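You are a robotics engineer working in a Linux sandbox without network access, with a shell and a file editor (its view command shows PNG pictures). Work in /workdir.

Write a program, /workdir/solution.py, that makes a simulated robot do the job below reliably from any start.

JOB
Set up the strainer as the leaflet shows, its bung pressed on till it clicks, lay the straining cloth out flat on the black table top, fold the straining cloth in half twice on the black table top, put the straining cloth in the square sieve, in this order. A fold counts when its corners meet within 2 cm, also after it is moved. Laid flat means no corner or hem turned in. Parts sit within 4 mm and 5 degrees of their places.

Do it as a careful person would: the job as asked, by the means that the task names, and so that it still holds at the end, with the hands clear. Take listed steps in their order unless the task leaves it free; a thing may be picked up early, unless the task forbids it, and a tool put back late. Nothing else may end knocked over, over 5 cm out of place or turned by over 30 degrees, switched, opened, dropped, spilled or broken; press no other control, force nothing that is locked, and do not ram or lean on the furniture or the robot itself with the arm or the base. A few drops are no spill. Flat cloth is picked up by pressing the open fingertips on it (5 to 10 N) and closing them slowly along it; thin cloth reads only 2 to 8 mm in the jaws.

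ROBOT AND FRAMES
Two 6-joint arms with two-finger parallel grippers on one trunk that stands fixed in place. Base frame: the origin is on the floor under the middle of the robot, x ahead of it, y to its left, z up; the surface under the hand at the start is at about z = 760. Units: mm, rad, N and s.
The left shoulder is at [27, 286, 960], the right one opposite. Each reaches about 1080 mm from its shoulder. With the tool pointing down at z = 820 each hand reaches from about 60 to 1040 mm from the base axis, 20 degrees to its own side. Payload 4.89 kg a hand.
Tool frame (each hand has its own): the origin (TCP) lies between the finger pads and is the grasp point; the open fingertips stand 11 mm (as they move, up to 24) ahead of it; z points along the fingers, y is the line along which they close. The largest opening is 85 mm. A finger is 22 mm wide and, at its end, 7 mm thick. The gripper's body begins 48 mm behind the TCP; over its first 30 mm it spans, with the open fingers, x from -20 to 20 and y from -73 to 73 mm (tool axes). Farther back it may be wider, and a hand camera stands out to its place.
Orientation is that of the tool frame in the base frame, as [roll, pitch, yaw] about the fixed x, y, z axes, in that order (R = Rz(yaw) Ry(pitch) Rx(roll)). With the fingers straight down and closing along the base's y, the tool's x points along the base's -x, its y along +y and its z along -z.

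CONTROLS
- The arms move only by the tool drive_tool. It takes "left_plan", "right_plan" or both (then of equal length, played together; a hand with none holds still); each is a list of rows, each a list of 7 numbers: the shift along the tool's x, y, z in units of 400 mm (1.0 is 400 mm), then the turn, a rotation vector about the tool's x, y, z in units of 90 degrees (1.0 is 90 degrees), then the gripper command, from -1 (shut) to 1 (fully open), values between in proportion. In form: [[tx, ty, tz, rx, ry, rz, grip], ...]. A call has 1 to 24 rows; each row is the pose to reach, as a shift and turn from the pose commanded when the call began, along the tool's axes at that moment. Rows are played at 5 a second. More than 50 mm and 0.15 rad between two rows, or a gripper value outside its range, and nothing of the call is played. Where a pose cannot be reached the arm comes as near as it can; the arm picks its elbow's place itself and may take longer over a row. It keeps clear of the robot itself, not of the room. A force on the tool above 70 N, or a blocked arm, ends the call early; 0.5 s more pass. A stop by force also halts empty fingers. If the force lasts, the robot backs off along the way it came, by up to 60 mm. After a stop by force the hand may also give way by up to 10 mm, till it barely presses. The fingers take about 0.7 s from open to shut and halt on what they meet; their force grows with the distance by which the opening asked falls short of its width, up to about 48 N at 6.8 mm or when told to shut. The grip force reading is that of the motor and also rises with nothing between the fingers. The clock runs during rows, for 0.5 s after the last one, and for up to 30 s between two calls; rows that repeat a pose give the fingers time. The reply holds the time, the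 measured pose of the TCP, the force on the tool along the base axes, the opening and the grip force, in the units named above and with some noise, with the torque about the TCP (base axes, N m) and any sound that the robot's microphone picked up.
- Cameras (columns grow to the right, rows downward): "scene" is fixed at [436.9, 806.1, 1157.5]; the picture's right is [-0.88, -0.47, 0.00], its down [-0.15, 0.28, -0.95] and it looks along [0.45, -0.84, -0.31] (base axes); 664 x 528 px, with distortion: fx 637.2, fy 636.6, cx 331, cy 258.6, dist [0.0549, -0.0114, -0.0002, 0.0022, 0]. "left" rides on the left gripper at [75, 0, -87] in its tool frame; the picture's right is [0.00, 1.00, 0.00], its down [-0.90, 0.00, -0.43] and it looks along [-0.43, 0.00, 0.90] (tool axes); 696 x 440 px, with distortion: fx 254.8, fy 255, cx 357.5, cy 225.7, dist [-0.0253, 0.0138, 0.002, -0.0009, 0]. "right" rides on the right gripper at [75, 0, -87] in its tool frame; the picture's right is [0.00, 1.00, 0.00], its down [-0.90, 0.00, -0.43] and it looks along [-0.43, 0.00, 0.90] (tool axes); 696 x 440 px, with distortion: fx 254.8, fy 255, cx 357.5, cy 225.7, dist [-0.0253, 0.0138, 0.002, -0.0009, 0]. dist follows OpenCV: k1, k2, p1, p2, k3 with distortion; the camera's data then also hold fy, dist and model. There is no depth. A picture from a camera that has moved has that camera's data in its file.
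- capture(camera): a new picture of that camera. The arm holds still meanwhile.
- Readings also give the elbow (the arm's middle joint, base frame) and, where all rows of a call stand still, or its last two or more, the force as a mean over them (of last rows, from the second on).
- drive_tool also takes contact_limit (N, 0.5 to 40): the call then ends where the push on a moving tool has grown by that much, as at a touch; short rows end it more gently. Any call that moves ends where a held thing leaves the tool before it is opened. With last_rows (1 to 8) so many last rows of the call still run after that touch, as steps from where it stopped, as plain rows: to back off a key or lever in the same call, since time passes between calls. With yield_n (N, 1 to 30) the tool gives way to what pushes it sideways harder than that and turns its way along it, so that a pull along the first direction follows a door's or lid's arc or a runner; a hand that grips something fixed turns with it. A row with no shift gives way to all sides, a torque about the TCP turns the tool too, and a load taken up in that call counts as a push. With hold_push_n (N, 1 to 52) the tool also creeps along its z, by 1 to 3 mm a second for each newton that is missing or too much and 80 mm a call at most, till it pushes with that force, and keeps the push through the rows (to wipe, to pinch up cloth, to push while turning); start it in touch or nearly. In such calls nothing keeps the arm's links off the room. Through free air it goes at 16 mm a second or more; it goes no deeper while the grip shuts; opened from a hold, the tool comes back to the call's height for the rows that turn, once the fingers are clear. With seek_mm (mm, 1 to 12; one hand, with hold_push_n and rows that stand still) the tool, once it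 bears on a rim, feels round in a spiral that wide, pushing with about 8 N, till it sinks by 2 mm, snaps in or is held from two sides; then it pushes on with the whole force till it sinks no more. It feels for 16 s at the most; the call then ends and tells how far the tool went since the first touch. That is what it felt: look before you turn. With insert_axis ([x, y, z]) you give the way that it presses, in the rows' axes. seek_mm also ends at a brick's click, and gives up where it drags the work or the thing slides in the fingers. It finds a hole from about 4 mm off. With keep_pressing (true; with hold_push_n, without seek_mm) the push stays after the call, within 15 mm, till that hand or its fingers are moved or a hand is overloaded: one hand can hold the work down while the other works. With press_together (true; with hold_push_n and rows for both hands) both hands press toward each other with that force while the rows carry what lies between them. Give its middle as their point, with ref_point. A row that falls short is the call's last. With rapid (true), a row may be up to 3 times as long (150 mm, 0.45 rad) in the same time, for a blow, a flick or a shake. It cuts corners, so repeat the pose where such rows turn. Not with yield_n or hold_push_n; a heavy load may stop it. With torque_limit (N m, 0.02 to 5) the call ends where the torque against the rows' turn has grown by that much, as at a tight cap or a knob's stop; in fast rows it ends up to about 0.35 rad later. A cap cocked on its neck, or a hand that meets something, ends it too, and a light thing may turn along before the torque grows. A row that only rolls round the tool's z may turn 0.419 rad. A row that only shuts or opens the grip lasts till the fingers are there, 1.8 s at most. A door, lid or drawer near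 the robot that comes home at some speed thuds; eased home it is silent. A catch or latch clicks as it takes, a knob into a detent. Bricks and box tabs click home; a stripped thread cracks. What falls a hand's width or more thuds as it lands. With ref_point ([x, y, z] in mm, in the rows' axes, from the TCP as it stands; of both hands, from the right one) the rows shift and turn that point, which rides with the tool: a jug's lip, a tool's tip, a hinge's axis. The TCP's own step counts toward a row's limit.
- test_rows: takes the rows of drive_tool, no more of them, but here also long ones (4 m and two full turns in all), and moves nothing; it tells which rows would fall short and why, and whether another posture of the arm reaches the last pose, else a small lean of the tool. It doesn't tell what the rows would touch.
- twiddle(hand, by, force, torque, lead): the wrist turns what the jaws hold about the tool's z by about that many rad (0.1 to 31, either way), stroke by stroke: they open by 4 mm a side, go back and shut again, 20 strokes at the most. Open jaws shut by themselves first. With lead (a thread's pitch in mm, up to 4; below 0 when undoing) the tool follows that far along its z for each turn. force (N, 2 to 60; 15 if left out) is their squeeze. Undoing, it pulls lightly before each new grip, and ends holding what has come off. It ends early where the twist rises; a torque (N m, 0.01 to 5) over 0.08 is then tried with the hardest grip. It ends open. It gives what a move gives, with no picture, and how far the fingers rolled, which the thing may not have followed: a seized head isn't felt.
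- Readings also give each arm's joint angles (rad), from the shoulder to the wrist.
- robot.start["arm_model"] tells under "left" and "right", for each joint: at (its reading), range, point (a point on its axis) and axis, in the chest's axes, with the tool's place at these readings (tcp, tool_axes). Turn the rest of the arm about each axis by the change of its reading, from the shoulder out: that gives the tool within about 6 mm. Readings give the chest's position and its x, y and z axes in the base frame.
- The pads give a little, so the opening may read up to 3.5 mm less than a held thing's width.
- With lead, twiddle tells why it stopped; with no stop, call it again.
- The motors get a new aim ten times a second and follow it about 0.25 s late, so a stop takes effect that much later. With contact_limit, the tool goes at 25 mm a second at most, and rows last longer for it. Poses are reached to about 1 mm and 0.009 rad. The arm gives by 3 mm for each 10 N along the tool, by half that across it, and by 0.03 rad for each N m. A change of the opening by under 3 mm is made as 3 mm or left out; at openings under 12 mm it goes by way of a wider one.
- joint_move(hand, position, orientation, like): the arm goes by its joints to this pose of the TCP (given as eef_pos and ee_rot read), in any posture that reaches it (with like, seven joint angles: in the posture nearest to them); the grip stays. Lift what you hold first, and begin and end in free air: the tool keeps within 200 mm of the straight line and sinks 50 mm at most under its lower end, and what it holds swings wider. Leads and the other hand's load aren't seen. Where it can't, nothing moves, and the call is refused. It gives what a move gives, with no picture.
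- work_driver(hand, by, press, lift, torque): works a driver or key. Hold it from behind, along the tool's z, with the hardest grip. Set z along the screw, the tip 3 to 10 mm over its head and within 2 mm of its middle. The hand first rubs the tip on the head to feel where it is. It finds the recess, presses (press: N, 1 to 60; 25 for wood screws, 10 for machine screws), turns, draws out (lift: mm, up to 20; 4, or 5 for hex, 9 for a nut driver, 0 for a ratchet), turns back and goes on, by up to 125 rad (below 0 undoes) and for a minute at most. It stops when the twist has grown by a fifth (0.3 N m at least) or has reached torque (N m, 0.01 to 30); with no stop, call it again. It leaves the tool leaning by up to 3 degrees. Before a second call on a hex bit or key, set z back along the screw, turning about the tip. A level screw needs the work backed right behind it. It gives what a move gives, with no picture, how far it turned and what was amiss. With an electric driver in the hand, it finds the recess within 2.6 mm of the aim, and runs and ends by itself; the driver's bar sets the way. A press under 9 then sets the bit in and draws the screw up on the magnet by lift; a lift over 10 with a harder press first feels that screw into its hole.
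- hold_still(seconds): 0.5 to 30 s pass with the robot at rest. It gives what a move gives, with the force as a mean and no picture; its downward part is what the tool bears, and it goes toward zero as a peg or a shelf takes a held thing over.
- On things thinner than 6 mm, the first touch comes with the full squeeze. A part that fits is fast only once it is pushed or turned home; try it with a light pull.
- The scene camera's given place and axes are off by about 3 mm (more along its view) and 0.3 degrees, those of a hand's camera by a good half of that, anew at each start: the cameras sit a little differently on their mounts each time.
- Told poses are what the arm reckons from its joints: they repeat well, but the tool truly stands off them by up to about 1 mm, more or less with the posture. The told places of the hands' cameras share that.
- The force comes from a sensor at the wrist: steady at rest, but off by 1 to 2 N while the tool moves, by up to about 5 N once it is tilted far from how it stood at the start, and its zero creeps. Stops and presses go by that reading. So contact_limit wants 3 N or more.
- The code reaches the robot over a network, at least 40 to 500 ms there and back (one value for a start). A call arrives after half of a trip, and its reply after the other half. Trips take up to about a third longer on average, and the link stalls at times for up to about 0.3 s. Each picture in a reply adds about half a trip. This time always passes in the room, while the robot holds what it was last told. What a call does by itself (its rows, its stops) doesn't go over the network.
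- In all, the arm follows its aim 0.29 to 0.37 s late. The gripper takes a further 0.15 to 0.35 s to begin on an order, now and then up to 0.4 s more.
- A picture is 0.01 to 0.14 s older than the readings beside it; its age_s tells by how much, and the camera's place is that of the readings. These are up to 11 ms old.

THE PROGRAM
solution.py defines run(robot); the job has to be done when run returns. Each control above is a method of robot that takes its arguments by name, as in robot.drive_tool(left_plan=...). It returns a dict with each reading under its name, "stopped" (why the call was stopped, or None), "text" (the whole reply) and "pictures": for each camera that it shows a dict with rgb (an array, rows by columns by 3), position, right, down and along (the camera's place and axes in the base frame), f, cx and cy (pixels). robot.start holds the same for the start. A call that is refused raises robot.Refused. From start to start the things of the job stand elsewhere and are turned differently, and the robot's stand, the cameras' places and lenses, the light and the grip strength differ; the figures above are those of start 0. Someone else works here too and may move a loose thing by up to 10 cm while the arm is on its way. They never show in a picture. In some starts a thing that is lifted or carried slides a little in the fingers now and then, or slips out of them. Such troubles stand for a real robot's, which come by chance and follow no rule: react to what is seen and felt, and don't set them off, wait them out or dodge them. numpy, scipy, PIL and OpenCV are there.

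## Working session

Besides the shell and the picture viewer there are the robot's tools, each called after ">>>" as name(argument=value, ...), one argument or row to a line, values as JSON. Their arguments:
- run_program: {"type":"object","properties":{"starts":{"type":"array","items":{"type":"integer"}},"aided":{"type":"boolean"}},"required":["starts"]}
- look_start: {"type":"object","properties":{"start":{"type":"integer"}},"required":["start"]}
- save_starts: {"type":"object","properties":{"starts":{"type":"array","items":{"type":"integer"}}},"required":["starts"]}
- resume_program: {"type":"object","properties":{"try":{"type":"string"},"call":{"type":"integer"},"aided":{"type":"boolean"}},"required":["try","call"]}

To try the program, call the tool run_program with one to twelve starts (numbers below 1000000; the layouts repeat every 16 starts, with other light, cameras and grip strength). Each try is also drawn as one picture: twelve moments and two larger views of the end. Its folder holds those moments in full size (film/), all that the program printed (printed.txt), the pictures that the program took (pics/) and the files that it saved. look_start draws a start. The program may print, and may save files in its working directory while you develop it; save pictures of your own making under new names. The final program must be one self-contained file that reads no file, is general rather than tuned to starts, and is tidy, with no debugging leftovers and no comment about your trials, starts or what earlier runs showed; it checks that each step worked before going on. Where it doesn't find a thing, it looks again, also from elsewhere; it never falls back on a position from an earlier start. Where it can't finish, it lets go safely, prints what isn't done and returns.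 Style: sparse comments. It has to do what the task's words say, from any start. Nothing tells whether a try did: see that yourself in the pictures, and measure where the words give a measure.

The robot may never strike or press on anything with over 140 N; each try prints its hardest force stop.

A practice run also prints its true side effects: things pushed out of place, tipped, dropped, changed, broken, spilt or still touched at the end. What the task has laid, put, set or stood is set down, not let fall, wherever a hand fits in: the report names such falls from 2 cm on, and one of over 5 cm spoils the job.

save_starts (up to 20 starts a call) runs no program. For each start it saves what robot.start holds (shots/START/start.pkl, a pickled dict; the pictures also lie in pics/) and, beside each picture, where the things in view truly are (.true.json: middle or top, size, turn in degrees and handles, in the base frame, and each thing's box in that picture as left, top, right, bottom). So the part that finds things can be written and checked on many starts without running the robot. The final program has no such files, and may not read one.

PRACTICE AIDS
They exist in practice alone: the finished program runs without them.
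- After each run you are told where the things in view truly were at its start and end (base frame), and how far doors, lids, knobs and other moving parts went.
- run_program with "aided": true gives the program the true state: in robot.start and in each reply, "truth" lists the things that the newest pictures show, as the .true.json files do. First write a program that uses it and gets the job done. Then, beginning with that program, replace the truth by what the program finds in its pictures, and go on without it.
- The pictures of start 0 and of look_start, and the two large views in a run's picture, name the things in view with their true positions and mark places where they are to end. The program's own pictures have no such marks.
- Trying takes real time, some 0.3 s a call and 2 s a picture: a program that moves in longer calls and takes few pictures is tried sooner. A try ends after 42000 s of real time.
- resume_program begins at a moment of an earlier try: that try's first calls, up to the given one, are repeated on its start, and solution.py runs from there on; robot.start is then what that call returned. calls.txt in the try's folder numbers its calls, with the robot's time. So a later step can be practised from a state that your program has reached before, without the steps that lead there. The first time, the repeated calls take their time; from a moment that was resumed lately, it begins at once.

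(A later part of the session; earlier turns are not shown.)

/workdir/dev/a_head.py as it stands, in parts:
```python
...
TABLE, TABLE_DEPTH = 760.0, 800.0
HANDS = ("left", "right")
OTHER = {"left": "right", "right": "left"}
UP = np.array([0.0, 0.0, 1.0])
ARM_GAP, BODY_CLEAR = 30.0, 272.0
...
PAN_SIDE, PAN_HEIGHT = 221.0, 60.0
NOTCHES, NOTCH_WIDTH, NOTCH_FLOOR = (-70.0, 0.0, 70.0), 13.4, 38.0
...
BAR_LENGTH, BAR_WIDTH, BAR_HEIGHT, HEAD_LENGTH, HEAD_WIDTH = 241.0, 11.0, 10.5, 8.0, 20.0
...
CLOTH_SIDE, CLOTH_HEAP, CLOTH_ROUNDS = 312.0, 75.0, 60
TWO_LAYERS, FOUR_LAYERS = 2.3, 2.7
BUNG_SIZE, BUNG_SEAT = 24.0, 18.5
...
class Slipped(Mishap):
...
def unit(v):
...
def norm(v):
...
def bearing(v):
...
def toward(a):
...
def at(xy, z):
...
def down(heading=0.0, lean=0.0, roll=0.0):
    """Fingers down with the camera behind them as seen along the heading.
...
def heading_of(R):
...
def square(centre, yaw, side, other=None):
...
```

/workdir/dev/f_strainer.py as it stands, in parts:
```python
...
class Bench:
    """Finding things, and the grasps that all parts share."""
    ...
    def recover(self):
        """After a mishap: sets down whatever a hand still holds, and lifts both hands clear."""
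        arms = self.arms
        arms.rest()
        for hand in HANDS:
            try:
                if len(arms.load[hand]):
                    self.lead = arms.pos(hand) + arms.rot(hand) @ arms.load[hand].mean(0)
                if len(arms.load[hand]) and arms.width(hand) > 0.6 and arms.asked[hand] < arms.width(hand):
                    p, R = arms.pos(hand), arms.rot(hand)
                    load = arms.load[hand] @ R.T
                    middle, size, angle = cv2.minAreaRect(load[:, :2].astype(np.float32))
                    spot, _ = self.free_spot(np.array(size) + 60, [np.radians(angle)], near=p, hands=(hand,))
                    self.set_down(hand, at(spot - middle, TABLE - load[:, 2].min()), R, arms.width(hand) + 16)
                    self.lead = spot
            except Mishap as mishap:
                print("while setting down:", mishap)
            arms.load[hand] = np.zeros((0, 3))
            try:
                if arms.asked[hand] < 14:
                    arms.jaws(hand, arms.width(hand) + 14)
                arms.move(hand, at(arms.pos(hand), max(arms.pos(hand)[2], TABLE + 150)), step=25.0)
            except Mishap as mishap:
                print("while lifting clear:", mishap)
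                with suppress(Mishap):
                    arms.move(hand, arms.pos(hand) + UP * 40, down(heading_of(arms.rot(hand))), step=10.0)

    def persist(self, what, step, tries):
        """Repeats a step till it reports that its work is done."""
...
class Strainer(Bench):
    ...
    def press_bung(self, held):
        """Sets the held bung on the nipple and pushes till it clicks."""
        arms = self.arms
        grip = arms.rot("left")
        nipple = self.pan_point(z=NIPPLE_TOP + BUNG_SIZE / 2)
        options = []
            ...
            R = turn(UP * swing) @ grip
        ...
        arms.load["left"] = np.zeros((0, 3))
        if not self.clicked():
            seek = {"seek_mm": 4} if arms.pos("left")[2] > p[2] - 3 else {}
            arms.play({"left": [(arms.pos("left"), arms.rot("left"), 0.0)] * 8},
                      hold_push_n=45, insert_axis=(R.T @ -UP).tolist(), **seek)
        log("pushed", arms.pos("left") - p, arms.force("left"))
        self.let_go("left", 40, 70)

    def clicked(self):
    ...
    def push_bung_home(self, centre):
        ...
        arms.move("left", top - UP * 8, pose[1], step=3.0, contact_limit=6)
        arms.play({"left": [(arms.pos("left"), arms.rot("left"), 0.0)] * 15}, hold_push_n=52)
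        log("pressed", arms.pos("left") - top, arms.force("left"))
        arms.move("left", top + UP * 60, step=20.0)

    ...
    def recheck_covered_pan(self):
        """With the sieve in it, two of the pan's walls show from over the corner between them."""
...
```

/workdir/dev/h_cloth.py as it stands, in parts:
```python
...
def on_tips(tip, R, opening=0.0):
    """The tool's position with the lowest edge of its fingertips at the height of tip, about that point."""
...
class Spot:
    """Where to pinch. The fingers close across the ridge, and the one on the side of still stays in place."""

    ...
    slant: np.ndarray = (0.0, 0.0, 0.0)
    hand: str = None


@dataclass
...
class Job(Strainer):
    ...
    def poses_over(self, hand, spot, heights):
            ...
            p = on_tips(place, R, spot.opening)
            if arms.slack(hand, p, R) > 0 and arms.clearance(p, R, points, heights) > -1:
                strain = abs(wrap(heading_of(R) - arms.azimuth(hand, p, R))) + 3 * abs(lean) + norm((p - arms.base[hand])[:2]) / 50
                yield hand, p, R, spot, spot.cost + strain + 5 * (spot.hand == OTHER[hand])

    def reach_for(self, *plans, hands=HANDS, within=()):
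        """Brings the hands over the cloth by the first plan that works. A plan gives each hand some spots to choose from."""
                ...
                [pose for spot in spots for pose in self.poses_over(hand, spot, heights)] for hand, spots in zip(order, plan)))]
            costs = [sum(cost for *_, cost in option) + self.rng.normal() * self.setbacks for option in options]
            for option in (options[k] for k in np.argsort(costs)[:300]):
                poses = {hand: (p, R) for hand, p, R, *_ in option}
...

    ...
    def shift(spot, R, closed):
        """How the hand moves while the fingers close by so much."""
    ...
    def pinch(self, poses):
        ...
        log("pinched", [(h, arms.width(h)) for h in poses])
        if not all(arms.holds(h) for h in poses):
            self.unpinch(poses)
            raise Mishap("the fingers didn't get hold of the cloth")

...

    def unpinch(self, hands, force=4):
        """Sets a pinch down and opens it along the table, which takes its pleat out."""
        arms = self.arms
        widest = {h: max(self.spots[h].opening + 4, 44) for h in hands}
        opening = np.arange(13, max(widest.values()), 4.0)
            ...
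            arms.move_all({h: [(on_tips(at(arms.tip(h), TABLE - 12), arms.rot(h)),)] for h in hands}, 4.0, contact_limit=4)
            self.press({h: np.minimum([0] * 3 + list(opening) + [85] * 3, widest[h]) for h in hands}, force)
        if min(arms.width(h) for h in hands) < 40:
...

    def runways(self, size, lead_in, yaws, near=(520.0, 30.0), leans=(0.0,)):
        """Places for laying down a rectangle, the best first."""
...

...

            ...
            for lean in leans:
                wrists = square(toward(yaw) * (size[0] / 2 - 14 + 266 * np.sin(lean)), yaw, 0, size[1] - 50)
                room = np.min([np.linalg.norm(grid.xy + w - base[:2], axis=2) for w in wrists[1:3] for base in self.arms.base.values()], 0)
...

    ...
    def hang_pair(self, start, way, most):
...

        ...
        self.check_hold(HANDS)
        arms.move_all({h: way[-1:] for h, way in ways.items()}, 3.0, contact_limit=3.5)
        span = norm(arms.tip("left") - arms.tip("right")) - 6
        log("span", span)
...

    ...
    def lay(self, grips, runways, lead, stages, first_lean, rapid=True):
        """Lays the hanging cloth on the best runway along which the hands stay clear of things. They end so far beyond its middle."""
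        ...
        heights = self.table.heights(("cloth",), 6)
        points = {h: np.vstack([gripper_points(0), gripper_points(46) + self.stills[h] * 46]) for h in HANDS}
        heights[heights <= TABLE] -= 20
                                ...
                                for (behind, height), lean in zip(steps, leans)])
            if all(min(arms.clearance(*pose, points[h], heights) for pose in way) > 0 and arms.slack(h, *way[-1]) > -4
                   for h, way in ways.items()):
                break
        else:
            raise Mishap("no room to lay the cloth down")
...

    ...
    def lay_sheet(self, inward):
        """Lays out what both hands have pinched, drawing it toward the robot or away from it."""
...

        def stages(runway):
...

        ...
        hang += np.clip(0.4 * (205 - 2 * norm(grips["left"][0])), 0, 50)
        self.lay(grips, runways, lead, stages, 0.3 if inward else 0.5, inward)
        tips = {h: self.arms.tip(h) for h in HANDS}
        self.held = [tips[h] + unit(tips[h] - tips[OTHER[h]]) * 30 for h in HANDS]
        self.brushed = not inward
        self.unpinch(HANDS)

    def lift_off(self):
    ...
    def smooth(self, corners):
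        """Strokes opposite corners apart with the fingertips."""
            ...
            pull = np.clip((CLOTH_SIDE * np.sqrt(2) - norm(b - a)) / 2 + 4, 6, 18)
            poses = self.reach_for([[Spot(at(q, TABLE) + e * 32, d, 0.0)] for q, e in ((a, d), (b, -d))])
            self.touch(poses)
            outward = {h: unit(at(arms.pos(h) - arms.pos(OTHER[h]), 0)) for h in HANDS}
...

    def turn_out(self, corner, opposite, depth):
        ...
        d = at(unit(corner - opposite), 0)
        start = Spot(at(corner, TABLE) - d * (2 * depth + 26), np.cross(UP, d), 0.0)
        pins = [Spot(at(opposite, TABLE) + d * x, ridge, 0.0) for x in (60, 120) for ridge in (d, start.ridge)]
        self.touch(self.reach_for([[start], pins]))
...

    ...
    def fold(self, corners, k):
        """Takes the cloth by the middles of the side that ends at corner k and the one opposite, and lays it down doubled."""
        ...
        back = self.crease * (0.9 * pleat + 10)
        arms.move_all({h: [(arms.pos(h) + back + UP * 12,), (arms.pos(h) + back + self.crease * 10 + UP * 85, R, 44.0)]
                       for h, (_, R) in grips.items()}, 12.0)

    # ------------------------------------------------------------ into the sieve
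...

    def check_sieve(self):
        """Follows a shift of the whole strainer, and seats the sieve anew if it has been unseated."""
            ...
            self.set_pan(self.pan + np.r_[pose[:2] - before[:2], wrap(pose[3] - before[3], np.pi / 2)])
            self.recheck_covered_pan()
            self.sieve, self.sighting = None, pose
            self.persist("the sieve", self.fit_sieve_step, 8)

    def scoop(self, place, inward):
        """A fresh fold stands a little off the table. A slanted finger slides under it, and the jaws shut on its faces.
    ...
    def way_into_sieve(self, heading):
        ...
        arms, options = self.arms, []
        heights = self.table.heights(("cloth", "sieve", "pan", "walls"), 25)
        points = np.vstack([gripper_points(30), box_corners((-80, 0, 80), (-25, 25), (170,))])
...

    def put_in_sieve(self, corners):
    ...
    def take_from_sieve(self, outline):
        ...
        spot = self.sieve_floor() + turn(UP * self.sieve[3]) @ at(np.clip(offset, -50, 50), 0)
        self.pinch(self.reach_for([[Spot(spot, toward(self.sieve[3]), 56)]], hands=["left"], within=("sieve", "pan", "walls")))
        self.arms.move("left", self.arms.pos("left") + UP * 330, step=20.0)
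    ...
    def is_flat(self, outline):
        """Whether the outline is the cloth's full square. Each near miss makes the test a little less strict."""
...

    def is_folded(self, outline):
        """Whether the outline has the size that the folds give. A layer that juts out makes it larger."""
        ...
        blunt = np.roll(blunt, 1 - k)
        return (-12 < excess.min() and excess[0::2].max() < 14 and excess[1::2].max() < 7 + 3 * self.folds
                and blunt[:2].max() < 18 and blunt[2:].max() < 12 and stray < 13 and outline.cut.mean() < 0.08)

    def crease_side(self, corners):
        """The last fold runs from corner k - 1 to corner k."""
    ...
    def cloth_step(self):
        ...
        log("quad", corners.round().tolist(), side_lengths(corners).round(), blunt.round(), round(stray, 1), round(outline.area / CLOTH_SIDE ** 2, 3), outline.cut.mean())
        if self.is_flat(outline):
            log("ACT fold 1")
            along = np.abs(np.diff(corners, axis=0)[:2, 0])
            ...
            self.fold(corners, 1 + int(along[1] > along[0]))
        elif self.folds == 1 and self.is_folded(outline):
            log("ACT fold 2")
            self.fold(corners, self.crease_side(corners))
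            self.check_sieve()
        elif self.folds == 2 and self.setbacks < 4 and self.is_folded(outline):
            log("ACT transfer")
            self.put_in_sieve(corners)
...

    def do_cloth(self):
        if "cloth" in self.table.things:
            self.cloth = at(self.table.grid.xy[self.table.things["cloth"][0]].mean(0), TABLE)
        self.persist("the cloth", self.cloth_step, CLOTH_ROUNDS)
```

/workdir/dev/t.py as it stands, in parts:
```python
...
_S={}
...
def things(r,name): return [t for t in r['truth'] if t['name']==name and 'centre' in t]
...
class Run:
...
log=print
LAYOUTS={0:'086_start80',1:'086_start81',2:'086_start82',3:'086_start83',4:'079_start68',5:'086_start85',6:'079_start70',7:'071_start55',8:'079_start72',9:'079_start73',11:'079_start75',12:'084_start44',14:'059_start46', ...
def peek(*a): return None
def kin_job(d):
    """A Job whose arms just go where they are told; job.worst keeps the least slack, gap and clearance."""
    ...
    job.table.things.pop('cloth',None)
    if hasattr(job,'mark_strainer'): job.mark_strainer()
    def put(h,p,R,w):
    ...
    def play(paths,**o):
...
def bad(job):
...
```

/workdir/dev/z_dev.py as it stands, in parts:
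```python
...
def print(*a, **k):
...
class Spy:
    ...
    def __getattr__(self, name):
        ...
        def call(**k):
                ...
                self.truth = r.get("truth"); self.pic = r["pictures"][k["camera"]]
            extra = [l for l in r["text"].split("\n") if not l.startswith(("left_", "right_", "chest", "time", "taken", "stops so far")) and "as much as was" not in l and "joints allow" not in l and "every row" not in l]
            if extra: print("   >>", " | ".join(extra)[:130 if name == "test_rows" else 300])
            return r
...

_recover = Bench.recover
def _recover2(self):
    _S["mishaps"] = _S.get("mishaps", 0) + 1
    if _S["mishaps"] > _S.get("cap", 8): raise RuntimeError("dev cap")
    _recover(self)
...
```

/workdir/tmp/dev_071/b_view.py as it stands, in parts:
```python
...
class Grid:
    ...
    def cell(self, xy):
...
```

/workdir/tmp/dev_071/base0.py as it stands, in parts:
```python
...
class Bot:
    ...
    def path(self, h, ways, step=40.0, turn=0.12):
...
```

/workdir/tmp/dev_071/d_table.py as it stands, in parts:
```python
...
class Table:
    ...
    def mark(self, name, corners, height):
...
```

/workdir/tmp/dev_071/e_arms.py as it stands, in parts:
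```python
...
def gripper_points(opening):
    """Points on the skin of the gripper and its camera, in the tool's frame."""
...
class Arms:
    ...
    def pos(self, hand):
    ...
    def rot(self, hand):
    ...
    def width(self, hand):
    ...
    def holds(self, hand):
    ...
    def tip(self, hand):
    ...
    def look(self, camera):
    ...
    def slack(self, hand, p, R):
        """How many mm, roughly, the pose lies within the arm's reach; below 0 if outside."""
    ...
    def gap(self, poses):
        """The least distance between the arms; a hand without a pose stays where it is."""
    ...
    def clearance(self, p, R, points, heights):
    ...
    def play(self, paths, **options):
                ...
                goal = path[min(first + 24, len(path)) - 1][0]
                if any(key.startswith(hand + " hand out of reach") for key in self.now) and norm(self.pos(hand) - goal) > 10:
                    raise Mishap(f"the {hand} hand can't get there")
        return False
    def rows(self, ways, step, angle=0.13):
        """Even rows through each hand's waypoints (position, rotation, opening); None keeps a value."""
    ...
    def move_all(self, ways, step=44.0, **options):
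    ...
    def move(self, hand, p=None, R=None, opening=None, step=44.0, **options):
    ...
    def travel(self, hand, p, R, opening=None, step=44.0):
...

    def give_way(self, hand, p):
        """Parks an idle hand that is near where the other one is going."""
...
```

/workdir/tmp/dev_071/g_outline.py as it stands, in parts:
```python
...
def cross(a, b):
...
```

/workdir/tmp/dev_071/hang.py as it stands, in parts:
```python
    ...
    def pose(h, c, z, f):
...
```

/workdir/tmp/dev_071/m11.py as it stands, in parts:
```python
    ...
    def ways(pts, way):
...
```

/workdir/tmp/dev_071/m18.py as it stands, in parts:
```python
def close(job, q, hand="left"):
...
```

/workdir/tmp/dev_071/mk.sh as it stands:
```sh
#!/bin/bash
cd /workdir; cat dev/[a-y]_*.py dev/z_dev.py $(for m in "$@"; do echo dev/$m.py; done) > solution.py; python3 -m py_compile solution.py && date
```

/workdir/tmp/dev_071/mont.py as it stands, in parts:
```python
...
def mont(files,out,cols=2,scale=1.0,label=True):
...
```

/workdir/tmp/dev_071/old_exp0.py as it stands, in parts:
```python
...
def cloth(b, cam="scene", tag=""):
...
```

View /workdir/tmp/a.png

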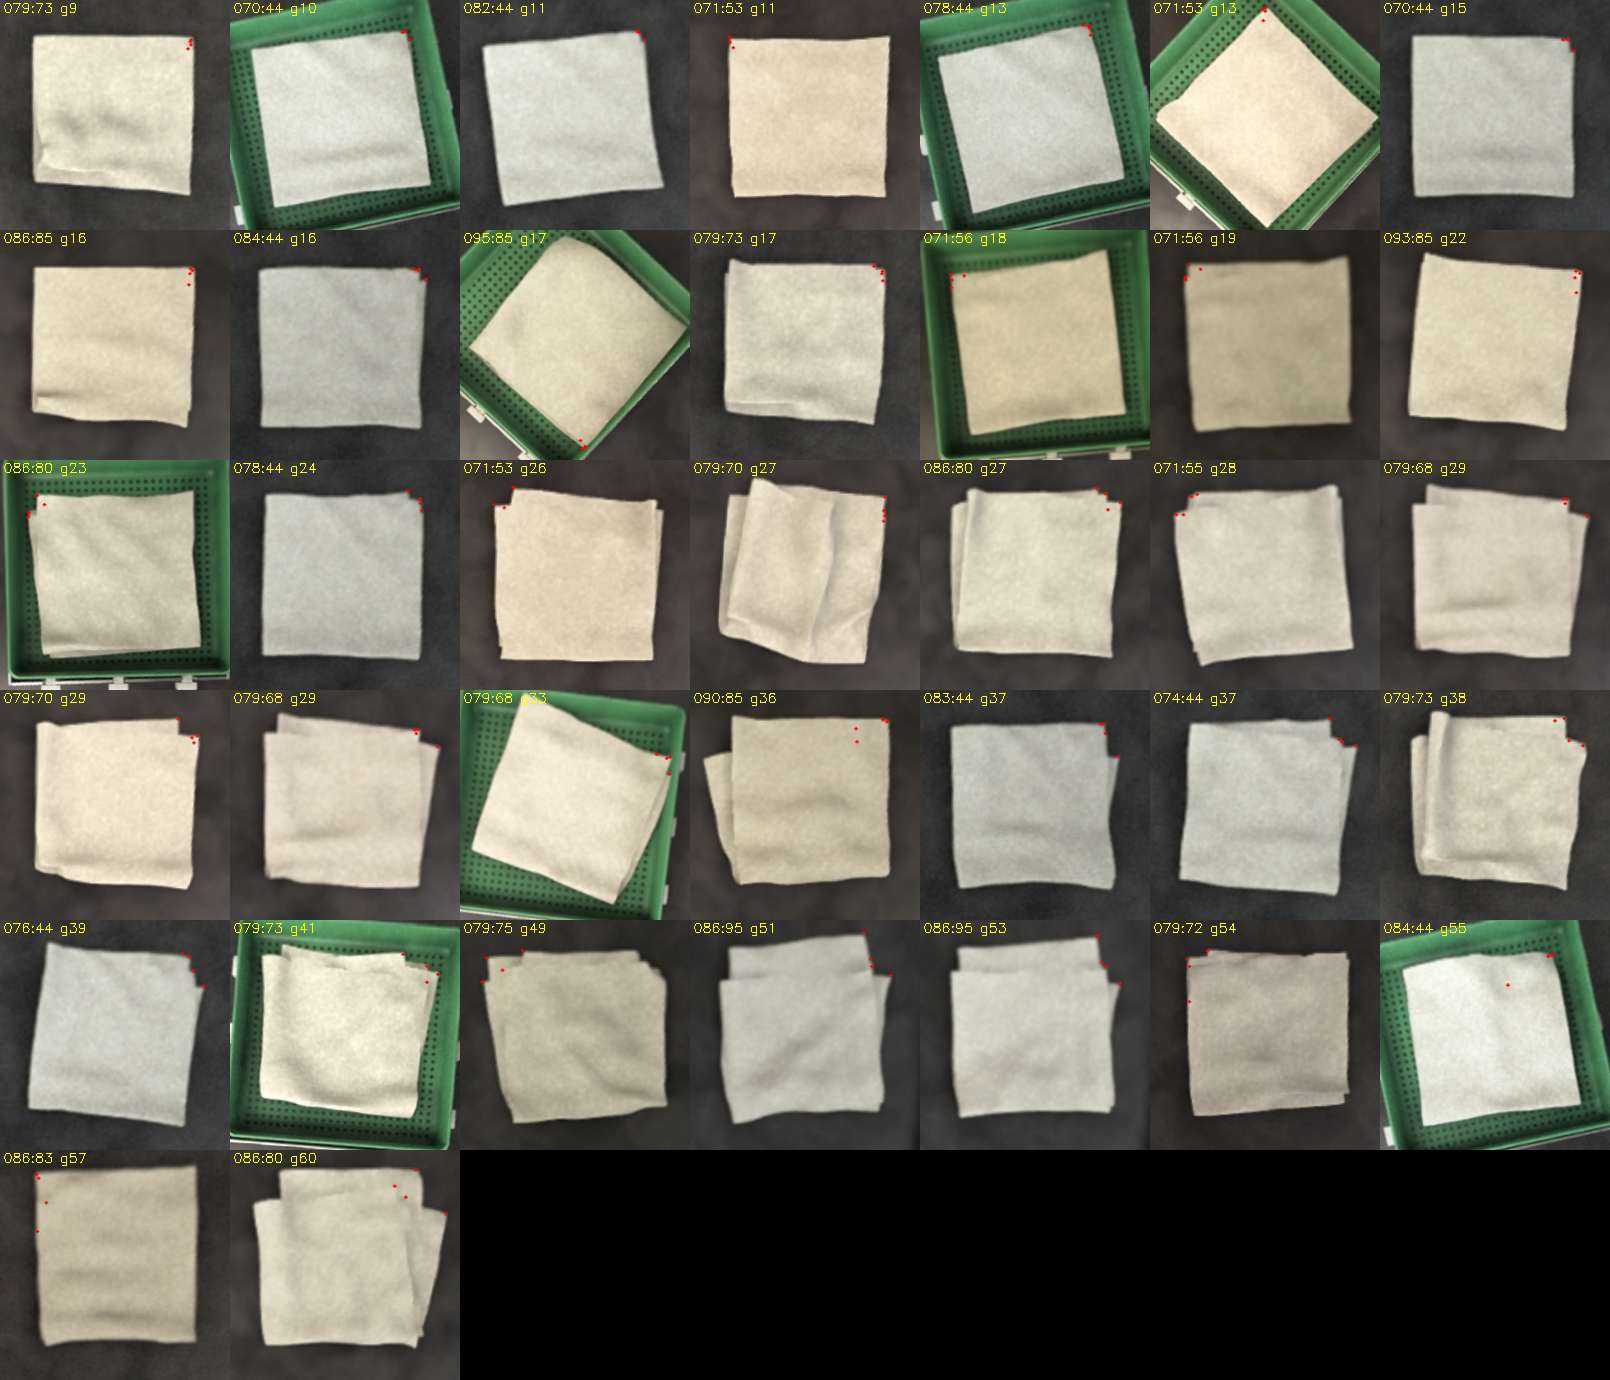

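```bash
cd /workdir; python3 - <<'E'
def sub(f,*pairs):
    s=open('dev/'+f).read()
    for a,b in pairs:
        assert s.count(a)==1,(f,a,s.count(a))
        s=s.replace(a,b)
    open('dev/'+f,'w').write(s)
sub('e_arms.py',
('''                if any(key.startswith(hand + " hand out of reach") for key in self.now) and norm(self.pos(hand) - goal) > 10:
''','''                short = any(key.startswith(hand + " hand out of reach") for key in self.now)
                if short and norm(self.pos(hand) - goal) > (10 if first + 24 >= count else 25):
'''),
('''    def give_way(self''','''    def part(self):
        """Steps the hands away from each other while the arms are close."""
        heights = self.table.heights(("cloth",), 12)
        steps = [40 * unit(step) for step in itertools.product((-1, 0, 1), (-1, 0, 1), (0, 1)) if any(step)]
        for _ in range(8):
            if self.gap({}) > 2 * ARM_GAP:
                return
            poses = [(hand, self.pos(hand) + step, self.rot(hand)) for hand in HANDS for step in steps]
            free = [(hand, p, R) for hand, p, R in poses
                    if self.slack(hand, p, R) > 0 and self.clearance(p, R, gripper_points(self.width(hand)), heights) > 0]
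            with suppress(Mishap, ValueError):
                self.move(*max(free, key=lambda pose: self.gap({pose[0]: pose[1:]})), step=15.0)

    def give_way(self'''))
sub('f_strainer.py',
('''                    arms.move(hand, arms.pos(hand) + UP * 40, down(heading_of(arms.rot(hand))), step=10.0)
''','''                    arms.move(hand, arms.pos(hand) + UP * 40, down(heading_of(arms.rot(hand))), step=10.0)
        arms.part()
'''),
('''        if not self.clicked():
            seek = {"seek_mm": 4} if arms.pos("left")[2] > p[2] - 3 else {}
            arms.play({"left": [(arms.pos("left"), arms.rot("left"), 0.0)] * 8},
                      hold_push_n=45, insert_axis=(R.T @ -UP).tolist(), **seek)
''','''        for force in (20, 33, 45):
            if not self.clicked():
                seek = {"seek_mm": 4} if arms.pos("left")[2] > p[2] - 3 else {}
                arms.play({"left": [(arms.pos("left"), arms.rot("left"), 0.0)] * 8},
                          hold_push_n=force, insert_axis=(R.T @ -UP).tolist(), **seek)
'''),
('''        arms.play({"left": [(arms.pos("left"), arms.rot("left"), 0.0)] * 15}, hold_push_n=52)
''','''        for force in (20, 36, 52):
            arms.play({"left": [(arms.pos("left"), arms.rot("left"), 0.0)] * 8}, hold_push_n=force)
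'''))
sub('h_cloth.py',
('''    hand: str = None
''','''    hand: str = None
    stroke: np.ndarray = (0.0, 0.0, 0.0)
'''),
('''            if arms.slack(hand, p, R) > 0 and arms.clearance(p, R, points, heights) > -1:
''','''            ends = (p, points), (p + spot.stroke + self.shift(spot, R, spot.opening), gripper_points(0 if spot.opening else 20))
            if all(arms.slack(hand, q, R) > 0 and arms.clearance(q, R, skin, heights) > -1 - 10 * (q is not p and False) for q, skin in ends):
'''.replace(" - 10 * (q is not p and False)","")),
('''            costs = [sum(cost for *_, cost in option) + self.rng.normal() * self.setbacks for option in options]
''','''            crossed = [max(sum(p[1] * (1 if hand == "right" else -1) for hand, p, *_ in option), 0) * (len(plan) - 1) for option in options]
            costs = [sum(cost for *_, cost in option) + over / 10 + self.rng.normal() * self.setbacks for option, over in zip(options, crossed)]
'''),
('''        if not all(arms.holds(h) for h in poses):
            self.unpinch(poses)''','''        if min(arms.width(h) for h in poses) < PLEAT:
            self.unpinch(poses)'''),
('''    def unpinch(self, hands, force=4):''','''    def unpinch(self, hands, extra=4):'''),
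('''        widest = {h: max(self.spots[h].opening + 4, 44) for h in hands}''','''        widest = {h: min(max(self.spots[h].opening, 40) + extra, 85) for h in hands}'''),
('''widest[h]) for h in hands}, force)''','''widest[h]) for h in hands}, 4)'''),
('''        arms.move_all({h: way[-1:] for h, way in ways.items()}, 3.0, contact_limit=3.5)
''','''        if not arms.move_all({h: way[-1:] for h, way in ways.items()}, 3.0, contact_limit=3.5) and most > CLOTH_SIDE:
            raise Slipped("the cloth doesn't come taut between the hands")
'''),
('''            if all(min(arms.clearance(*pose, points[h], heights) for pose in way) > 0 and arms.slack(h, *way[-1]) > -4
                   for h, way in ways.items()):
                break
''','''            if all(arms.slack(h, *way[-1]) > -4 for h, way in ways.items()) and all(
                    arms.clearance(p, R, points[h], heights) > 0 for h, path in arms.rows(ways, 25.0, 1).items() for p, R, _ in path[::-1]):
                break
'''),
('''        self.lay(grips, runways, lead, stages, 0.3 if inward else 0.5, inward)
        tips = {h: self.arms.tip(h) for h in HANDS}
        self.held = [tips[h] + unit(tips[h] - tips[OTHER[h]]) * 30 for h in HANDS]
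        self.brushed = not inward
        self.unpinch(HANDS)
''','''        ease = 7 * (np.random.rand() < 0.5)
        self.lay(grips, runways, lead, lambda runway: stages(runway)[:-1] + [(0, 14 if ease else 5)], 0.3 if inward else 0.5, inward)
        arms = self.arms
        outward = {h: unit(at(arms.tip(h) - arms.tip(OTHER[h]), 0)) for h in HANDS}
        self.held, self.brushed = [arms.tip(h) + outward[h] * 30 for h in HANDS], not inward
        _S["tips"] = tip_log(self, f"ease{ease} low")
        # Set down while the hands come together, the tips that hang from the fingers turn outward.
        if ease:
            arms.move_all({h: [(arms.pos(h) - outward[h] * ease - UP * 11,)] for h in HANDS}, 4.0)
        _S["tips"] = tip_log(self, "down")
        self.unpinch(HANDS, 4 + ease)
        _S["tips"] = tip_log(self, "off")
'''),
('''            poses = self.reach_for([[Spot(at(q, TABLE) + e * 32, d, 0.0)] for q, e in ((a, d), (b, -d))])
''','''            poses = self.reach_for([[Spot(at(q, TABLE) + e * depth, d, 0.0, cost=depth / 8, stroke=-e * pull) for depth in (32, 55, 80)]
                                    for q, e in ((a, d), (b, -d))])
'''),
('''        start = Spot(at(corner, TABLE) - d * (2 * depth + 26), np.cross(UP, d), 0.0)
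''','''        start = Spot(at(corner, TABLE) - d * (2 * depth + 26), np.cross(UP, d), 0.0, stroke=d * (depth + 31))
'''),
('''        arms.move_all({h: [(arms.pos(h) + back + UP * 12,), (arms.pos(h) + back + self.crease * 10 + UP * 85, R, 44.0)]
                       for h, (_, R) in grips.items()}, 12.0)
''','''        arms.move_all({h: [(arms.pos(h) + back + UP * 12,), (arms.pos(h) + back + self.crease * 10 + unit(offset) * 36 + UP * 85, R, 44.0)]
                       for h, (offset, R) in grips.items()}, 12.0)
'''),
('''        return (-12 < excess.min() and excess[0::2].max() < 14 and excess[1::2].max() < 7 + 3 * self.folds
''','''        box = np.array(cv2.minAreaRect(outline.points.astype(np.float32))[1]) - CLOTH_SIDE / 2
        log("box", box.round(1))
        if self.folds == 2 and (box.max() > 10.5 + leeway or box.sum() > 17 + leeway):
            return False
        return (-15 < excess.min() and excess[0::2].max() < 14 and excess[1::2].max() < 7 + 3 * self.folds
'''),
('''    def is_folded(self, outline):''','''    def is_folded(self, outline, leeway=0.0):'''),
('''        if self.is_flat(outline):
''','''        if self.setbacks < 4 and self.is_flat(outline):
'''),
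('''        elif self.folds == 1 and self.is_folded(outline):''','''        elif self.folds == 1 and self.setbacks < 4 and self.is_folded(outline):'''),
('''self.setbacks < 4 and self.is_folded(outline):
            log("ACT transfer")''','''self.setbacks < 4 and self.is_folded(outline, 3.0):
            log("ACT transfer")'''),
('''            self.check_sieve()
''','''            self.check_sieve()
            _S["x"] = corner_views(self)
'''),
('''    def do_cloth(self):
''','''    def do_cloth(self):
        self.mark_heads()
'''),
('''    def check_sieve(self):''','''    def mark_heads(self):
        self.table.mark("heads", square(self.pan, self.pan[2], BAR_LENGTH + 4, 2 * NOTCHES[2] + HEAD_WIDTH + 4), PAN_HEIGHT)

    def check_sieve(self):'''),
('''            self.recheck_covered_pan()
''','''            self.recheck_covered_pan()
            self.table.things.pop("heads")
'''),
('''self.fit_sieve_step, 8)
''','''self.fit_sieve_step, 8)
            self.mark_heads()
'''),
('''("cloth", "sieve", "pan", "walls"), 25)''','''("cloth", *STRAINER), 25)'''),
('''within=("sieve", "pan", "walls")))''','''within=STRAINER))'''),
)
sub('a_head.py',('TWO_LAYERS, FOUR_LAYERS = 2.3, 2.7','PLEAT, TWO_LAYERS, FOUR_LAYERS = 1.05, 2.3, 2.7\nSTRAINER = ("sieve", "pan", "walls", "heads")'))
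sub('t.py',("mark_strainer'): job.mark_strainer()","mark_heads'): job.mark_heads()"),("def peek(*a): return None","def peek(*a): return None\ntip_log=corner_views=peek"))
sub('z_dev.py',('''_recover = Bench.recover''','''def tip_log(job, tag):
    arms = job.arms
    if not job.arms.robot.start.get("truth") and not job.arms.robot.truth: return
    _S["cloth"] = False; K = peek(job); _S["cloth"] = True
    if K is None: return
    if tag.startswith("ease"):
        _S["ref"] = {h: (arms.tip(h), unit(at(arms.tip(h) - arms.tip(OTHER[h]), 0)), int(np.argmin(np.linalg.norm(K - arms.tip(h), axis=1)))) for h in HANDS}
    log("TIPS", tag, [(h[0], [round((K[k] - p) @ o), round((K[k] - p) @ job.crease), round(K[k][2] - TABLE)], round((arms.tip(h) - p) @ o), round(arms.tip(h)[2] - TABLE), round(job.spots[h].opening)) for h, (p, o, k) in _S["ref"].items()])

def corner_views(job):
    arms = job.arms
    K = peek(job)
    if K is None or max(norm(a - b) for a in K for b in K) > 70: return
    q = at(K.mean(0), TABLE); side = np.cross(UP, job.crease); side = side * np.sign(side @ (q - job.cloth))
    hand = "left" if side[1] > 0 else "right"
    d = -unit(side + job.crease * -0.5)
    R = down(bearing(d), 0.75)
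    p = on_tips(q + UP * 45 - d * 15, R, 85)
    if arms.slack(hand, p, R) > 0 and arms.clearance(p, R, gripper_points(85), job.table.heights(("cloth", "board"), 15)) > 0:
        arms.travel(hand, p, R, 85.0); _S["tag"] = "oblique"; arms.look(hand)
        arms.move(hand, p + UP * 100, down(bearing(d)))

_recover = Bench.recover'''),
('''and "every row" not in l]''','''and "every row" not in l]
            if len(extra) == 1 and extra[0].startswith("stops so far") and "|" not in extra[0]: extra = []'''),
('''_S.get("cap", 8)''','''_S.get("cap", 12)'''))
E
grep -n "poses_over" -A12 dev/h_cloth.py | sed -n 1,14p; sed -i 's/^log=lambda.*/import builtins\nglobals()["log"]=lambda *a:None/' tmp/k1.py; cat dev/py
```

```text
81:    def poses_over(self, hand, spot, heights):
82-        arms, points = self.arms, gripper_points(spot.opening)
83-        place = spot.place + UP * (self.ground(spot.place) - TABLE)
84-        for flip, lean in itertools.product((0, np.pi), (0, 0.15, 0.3, -0.15, -0.3)):
85-            R = turn(spot.slant) @ down(bearing(spot.ridge) + flip, lean)
86-            p = on_tips(place, R, spot.opening)
87-            ends = (p, points), (p + spot.stroke + self.shift(spot, R, spot.opening), gripper_points(0 if spot.opening else 20))
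88-            if all(arms.slack(hand, q, R) > 0 and arms.clearance(q, R, skin, heights) > -1 for q, skin in ends):
89-                strain = abs(wrap(heading_of(R) - arms.azimuth(hand, p, R))) + 3 * abs(lean) + norm((p - arms.base[hand])[:2]) / 50
90-                yield hand, p, R, spot, spot.cost + strain + 5 * (spot.hand == OTHER[hand])
91-
92-    def reach_for(self, *plans, hands=HANDS, within=()):
93-        """Brings the hands over the cloth by the first plan that works. A plan gives each hand some spots to choose from."""
--
#!/bin/bash
cd /workdir/dev; (echo "from t import *; from t import _S"; cat) | python3 -
```

```bash
cd /workdir; python3 - <<'E'
s=open('dev/h_cloth.py').read()
a=s.index("            ends = (p, points), (p + spot.stroke");b=s.index("                strain =")
s=s[:a]+'''            end = on_tips(place + spot.stroke + self.shift(spot, R, spot.opening), R, 20)
            if all(arms.slack(hand, q, R) > 0 and arms.clearance(q, R, skin, heights) > -1 for q, skin in ((p, points), (end, narrow))):
'''+s[b:]
s=s.replace("arms, points = self.arms, gripper_points(spot.opening)\n","arms, points, narrow = self.arms, gripper_points(spot.opening), gripper_points(20)\n")
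open('dev/h_cloth.py','w').write(s)
E
cat > tmp/k1.py <<'E'
import t as T
LOG=[]
T.log=lambda *a:LOG.append(a)
def home(job):
    for h in HANDS: job.arms.move(h,*job.arms.home(h),85.0)
    job.worst.clear()
for k,d in LAYOUTS.items():
    job=kin_job(d);arms=job.arms;LOG.clear();out=f'{k} '
    try:
        for inward in (True,False):
            yaws=np.pi*inward+np.radians([0,8,-8,16,-16,25,-25])
            rw=job.runways((CLOTH_SIDE,CLOTH_SIDE),80 if inward else 150,yaws,(520. if inward else job.table.edge+230,30.))[0]
            c=square(rw.centre,bearing(rw.way),305,305);out+=f' flat{rw.centre[:2].round()} {np.degrees(bearing(rw.way)):.0f}'
            try: job.smooth(c);out+=f' S {bad(job) or ""}'
            except Mishap as m: out+=' !smooth'
            home(job)
            job.pinch(job.reach_for([[Spot(at(rw.centre,TABLE)+[100,s*125,0],toward(0),36,-s*toward(np.pi/2),-s*toward(np.pi/2))] for s in (1,-1)]));job.span=250
            job.lay_sheet(inward);out+=f' L {bad(job) or ""}';home(job)
        c=square(rw.centre,bearing(rw.way),312,312);along=np.abs(np.diff(c,axis=0)[:2,0])
        job.span=275;job.fold(c,1+int(along[1]>along[0]));out+=f' F1 {job.cloth[:2].round()} {bad(job) or ""}'
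        c=square(job.cloth,bearing(job.crease),159,318);job.span=122;home(job)
        job.fold(c,job.crease_side(c));out+=f' F2 {bad(job) or ""}'
        c=square(job.cloth,bearing(job.crease),157,157);home(job)
        job.put_in_sieve(c);out+=f' T {np.degrees(bearing(job.crease)):.0f}'
    except Mishap as m: out+=f' !{m} {bad(job)}'
    print(out.replace("'",""),[(l[3],l[4]) for l in LOG if l[0]=='lay' and (l[3]<1 or l[4]>20)])
job=kin_job(LAYOUTS[1])
for x in (560,600,640,680):
    home(job);job.folds=1;job.crease=toward(np.pi);c=square((x,109),np.pi,159,318);job.span=122
    try: job.fold(c,job.crease_side(c));print(x,bad(job))
    except Mishap as m: print(x,m)
E
time dev/py < tmp/k1.py
```

```text
0  flat[555.   4.] 180 S  L  flat[582.   4.] 0 S  L  F1 [501.  61.] {(slack, fold): -22} F2 {(slack, fold): -1} T -89 []
1  flat[519. 112.] 180 S  L  flat[486. 112.] 0 S  L  F1 [549. 112.] {(slack, fold): -20} F2 {(slack, fold): -1} T -141 []
2  flat[435. -86.] 180 S  L {(slack, press): -20, (slack, lay): -3, (slack, unpinch): -14} flat[531. -92.] -8 S  !no way to reach the cloth {} []
3  flat[558.  13.] 180 S  L  flat[582.  10.] 0 S  L  F1 [501.  61.] {(slack, fold): -22} F2 {(slack, fold): -1} T -100 []
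4  flat[519.  85.] 180 S  L  flat[531.  85.] 0 S  L  F1 [525.  85.] {(slack, fold): -22} F2 {(slack, fold): -1} T 173 []
5  flat[555.   7.] 180 S  L  flat[561.   4.] 0 S  L  F1 [501.  61.] {(slack, fold): -22} F2 {(slack, fold): -1} T 47 []
6  flat[459. 100.] 180 S  L {(slack, press): -8, (slack, unpinch): -3} flat[447. 100.] 0 S  L  F1 [540.  94.] {(slack, fold): -16} F2 {(slack, fold): -1} T -95 []
7  flat[540.  25.] -172 S  L  flat[393.  25.] 0 S  L {(clear, press): -22, (clear, unpinch): -8} F1 [402.  43.] {(slack, fold): -22} F2 {(slack, fold): 0} T -170 []
8  flat[417. 103.] 180 S  L {(slack, press): -19, (slack, unpinch): -14} flat[405. 100.] 0 S  L  F1 [447.  79.] {(slack, fold): -18, (slack, lay): -3} F2 {(slack, fold): -1} T -86 []
9  flat[519.  31.] 180 S  L  flat[438.  31.] 0 S  L  F1 [501.  61.] {(slack, fold): -22} F2 {(slack, fold): -1} T -95 []
11  flat[516.  67.] 180 S  L  flat[432.  52.] 0 S  L  F1 [501.  61.] {(slack, fold): -22} F2 {(slack, fold): -1} T -161 []
12  flat[519. 103.] 180 S  L  flat[528. 103.] 0 S  L  F1 [540. 103.] {(slack, fold): -22} F2 {(slack, fold): -1} T -78 []
14  flat[558. -35.] 180 S  L  flat[561. -35.] 0 S  L  F1 [495.  28.]  F2 {(slack, fold): -1} T -115 []
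15  flat[411. 142.] 155 S  L {(slack, press): -6, (slack, ?): -4, (slack, unpinch): -5} flat[378. 139.] 0 S  L  F1 [474. 115.] {(slack, fold): -31, (slack, lay): -1} F2  T -96 []
560 {('slack', 'fold'): -1}
600 {('slack', 'fold'): -1}
640 {('slack', 'fold'): -1}
680 {('slack', 'fold'): -1}
real	2m11.639s
user	2m9.361s
sys	0m2.449s
```

```bash
cd /workdir; python3 - <<'E'
s=open('dev/h_cloth.py').read()
for a,b in (("gripper_points(46) + self.stills[h] * 46]","gripper_points(46) - self.stills[h] * 46]"),
("yaw, 0, size[1] - 50)","yaw, 0, size[1] - (50 if lean else 20))"),
("arms.slack(h, *way[-1]) > -4 for h, way in ways.items())","arms.slack(h, p - R @ self.stills[h] * 46, R) > -6 for h, (*_, (p, R)) in ways.items())")):
    assert s.count(a)==1,a
    s=s.replace(a,b)
open('dev/h_cloth.py','w').write(s)
E
cat > tmp/k2.py <<'E'
ims=[]
for k,d in LAYOUTS.items():
    job=kin_job(d);g=job.table.grid;H=job.table.heights()-TABLE
    im=np.dstack([np.where(H>0,80+H.clip(0,90)*1.9,job.table.top*50)]*3).astype(np.uint8)
    im=cv2.resize(im,None,fx=1,fy=1)
    for inward,col in ((True,(0,255,0)),(False,(0,0,255))):
        yaws=np.pi*inward+np.radians([0,8,-8,16,-16,25,-25])
        rw=job.runways((CLOTH_SIDE,CLOTH_SIDE),80 if inward else 150,yaws,(520. if inward else job.table.edge+230,30.))[0]
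        cv2.polylines(im,[g.cell(square(rw.centre,bearing(rw.way),312,312))[:,::-1].astype(np.int32)],True,col,1)
    im=np.ascontiguousarray(im[:290,110:470][::-1,::-1]);cv2.putText(im,str(k),(3,14),0,.5,(0,255,255),1);ims.append(im)
mont(ims,'/workdir/tmp/a.png',4,1)
E
dev/py < tmp/k2.py
```

```text
(no output)
```

View /workdir/tmp/a.png

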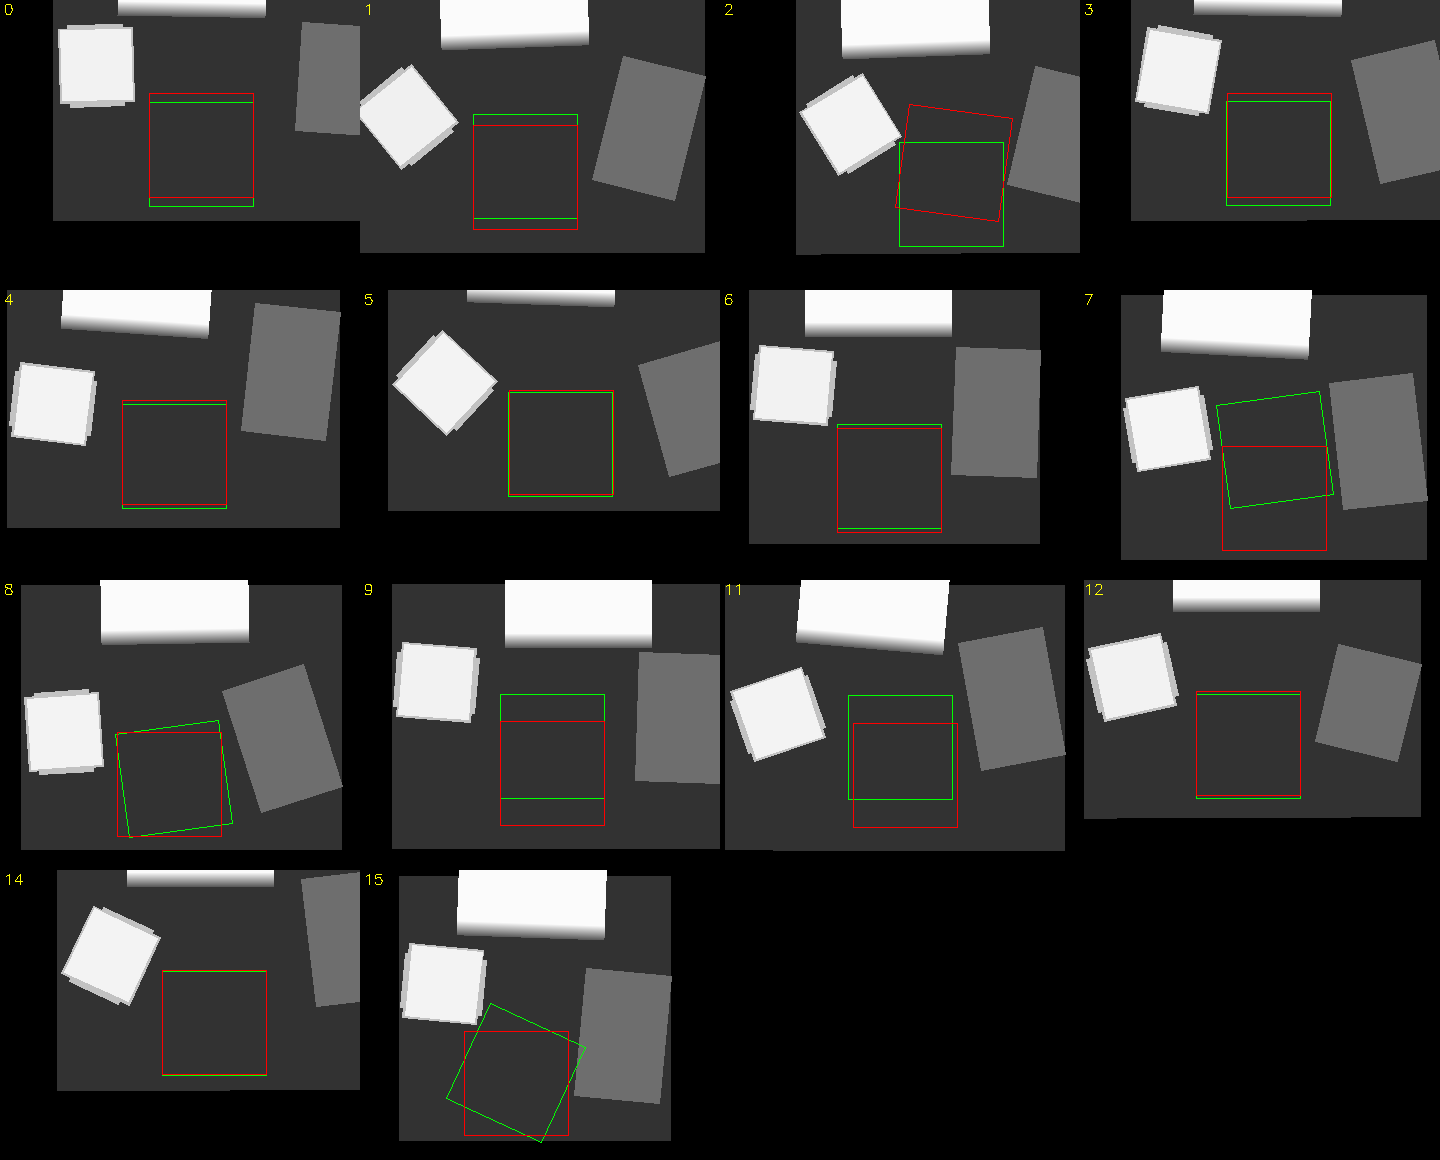

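```bash
cd /workdir; cat dev/m8.py; dev/mk.sh m8
```

```text
CLOTH_ROUNDS = 22
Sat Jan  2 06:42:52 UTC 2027
```

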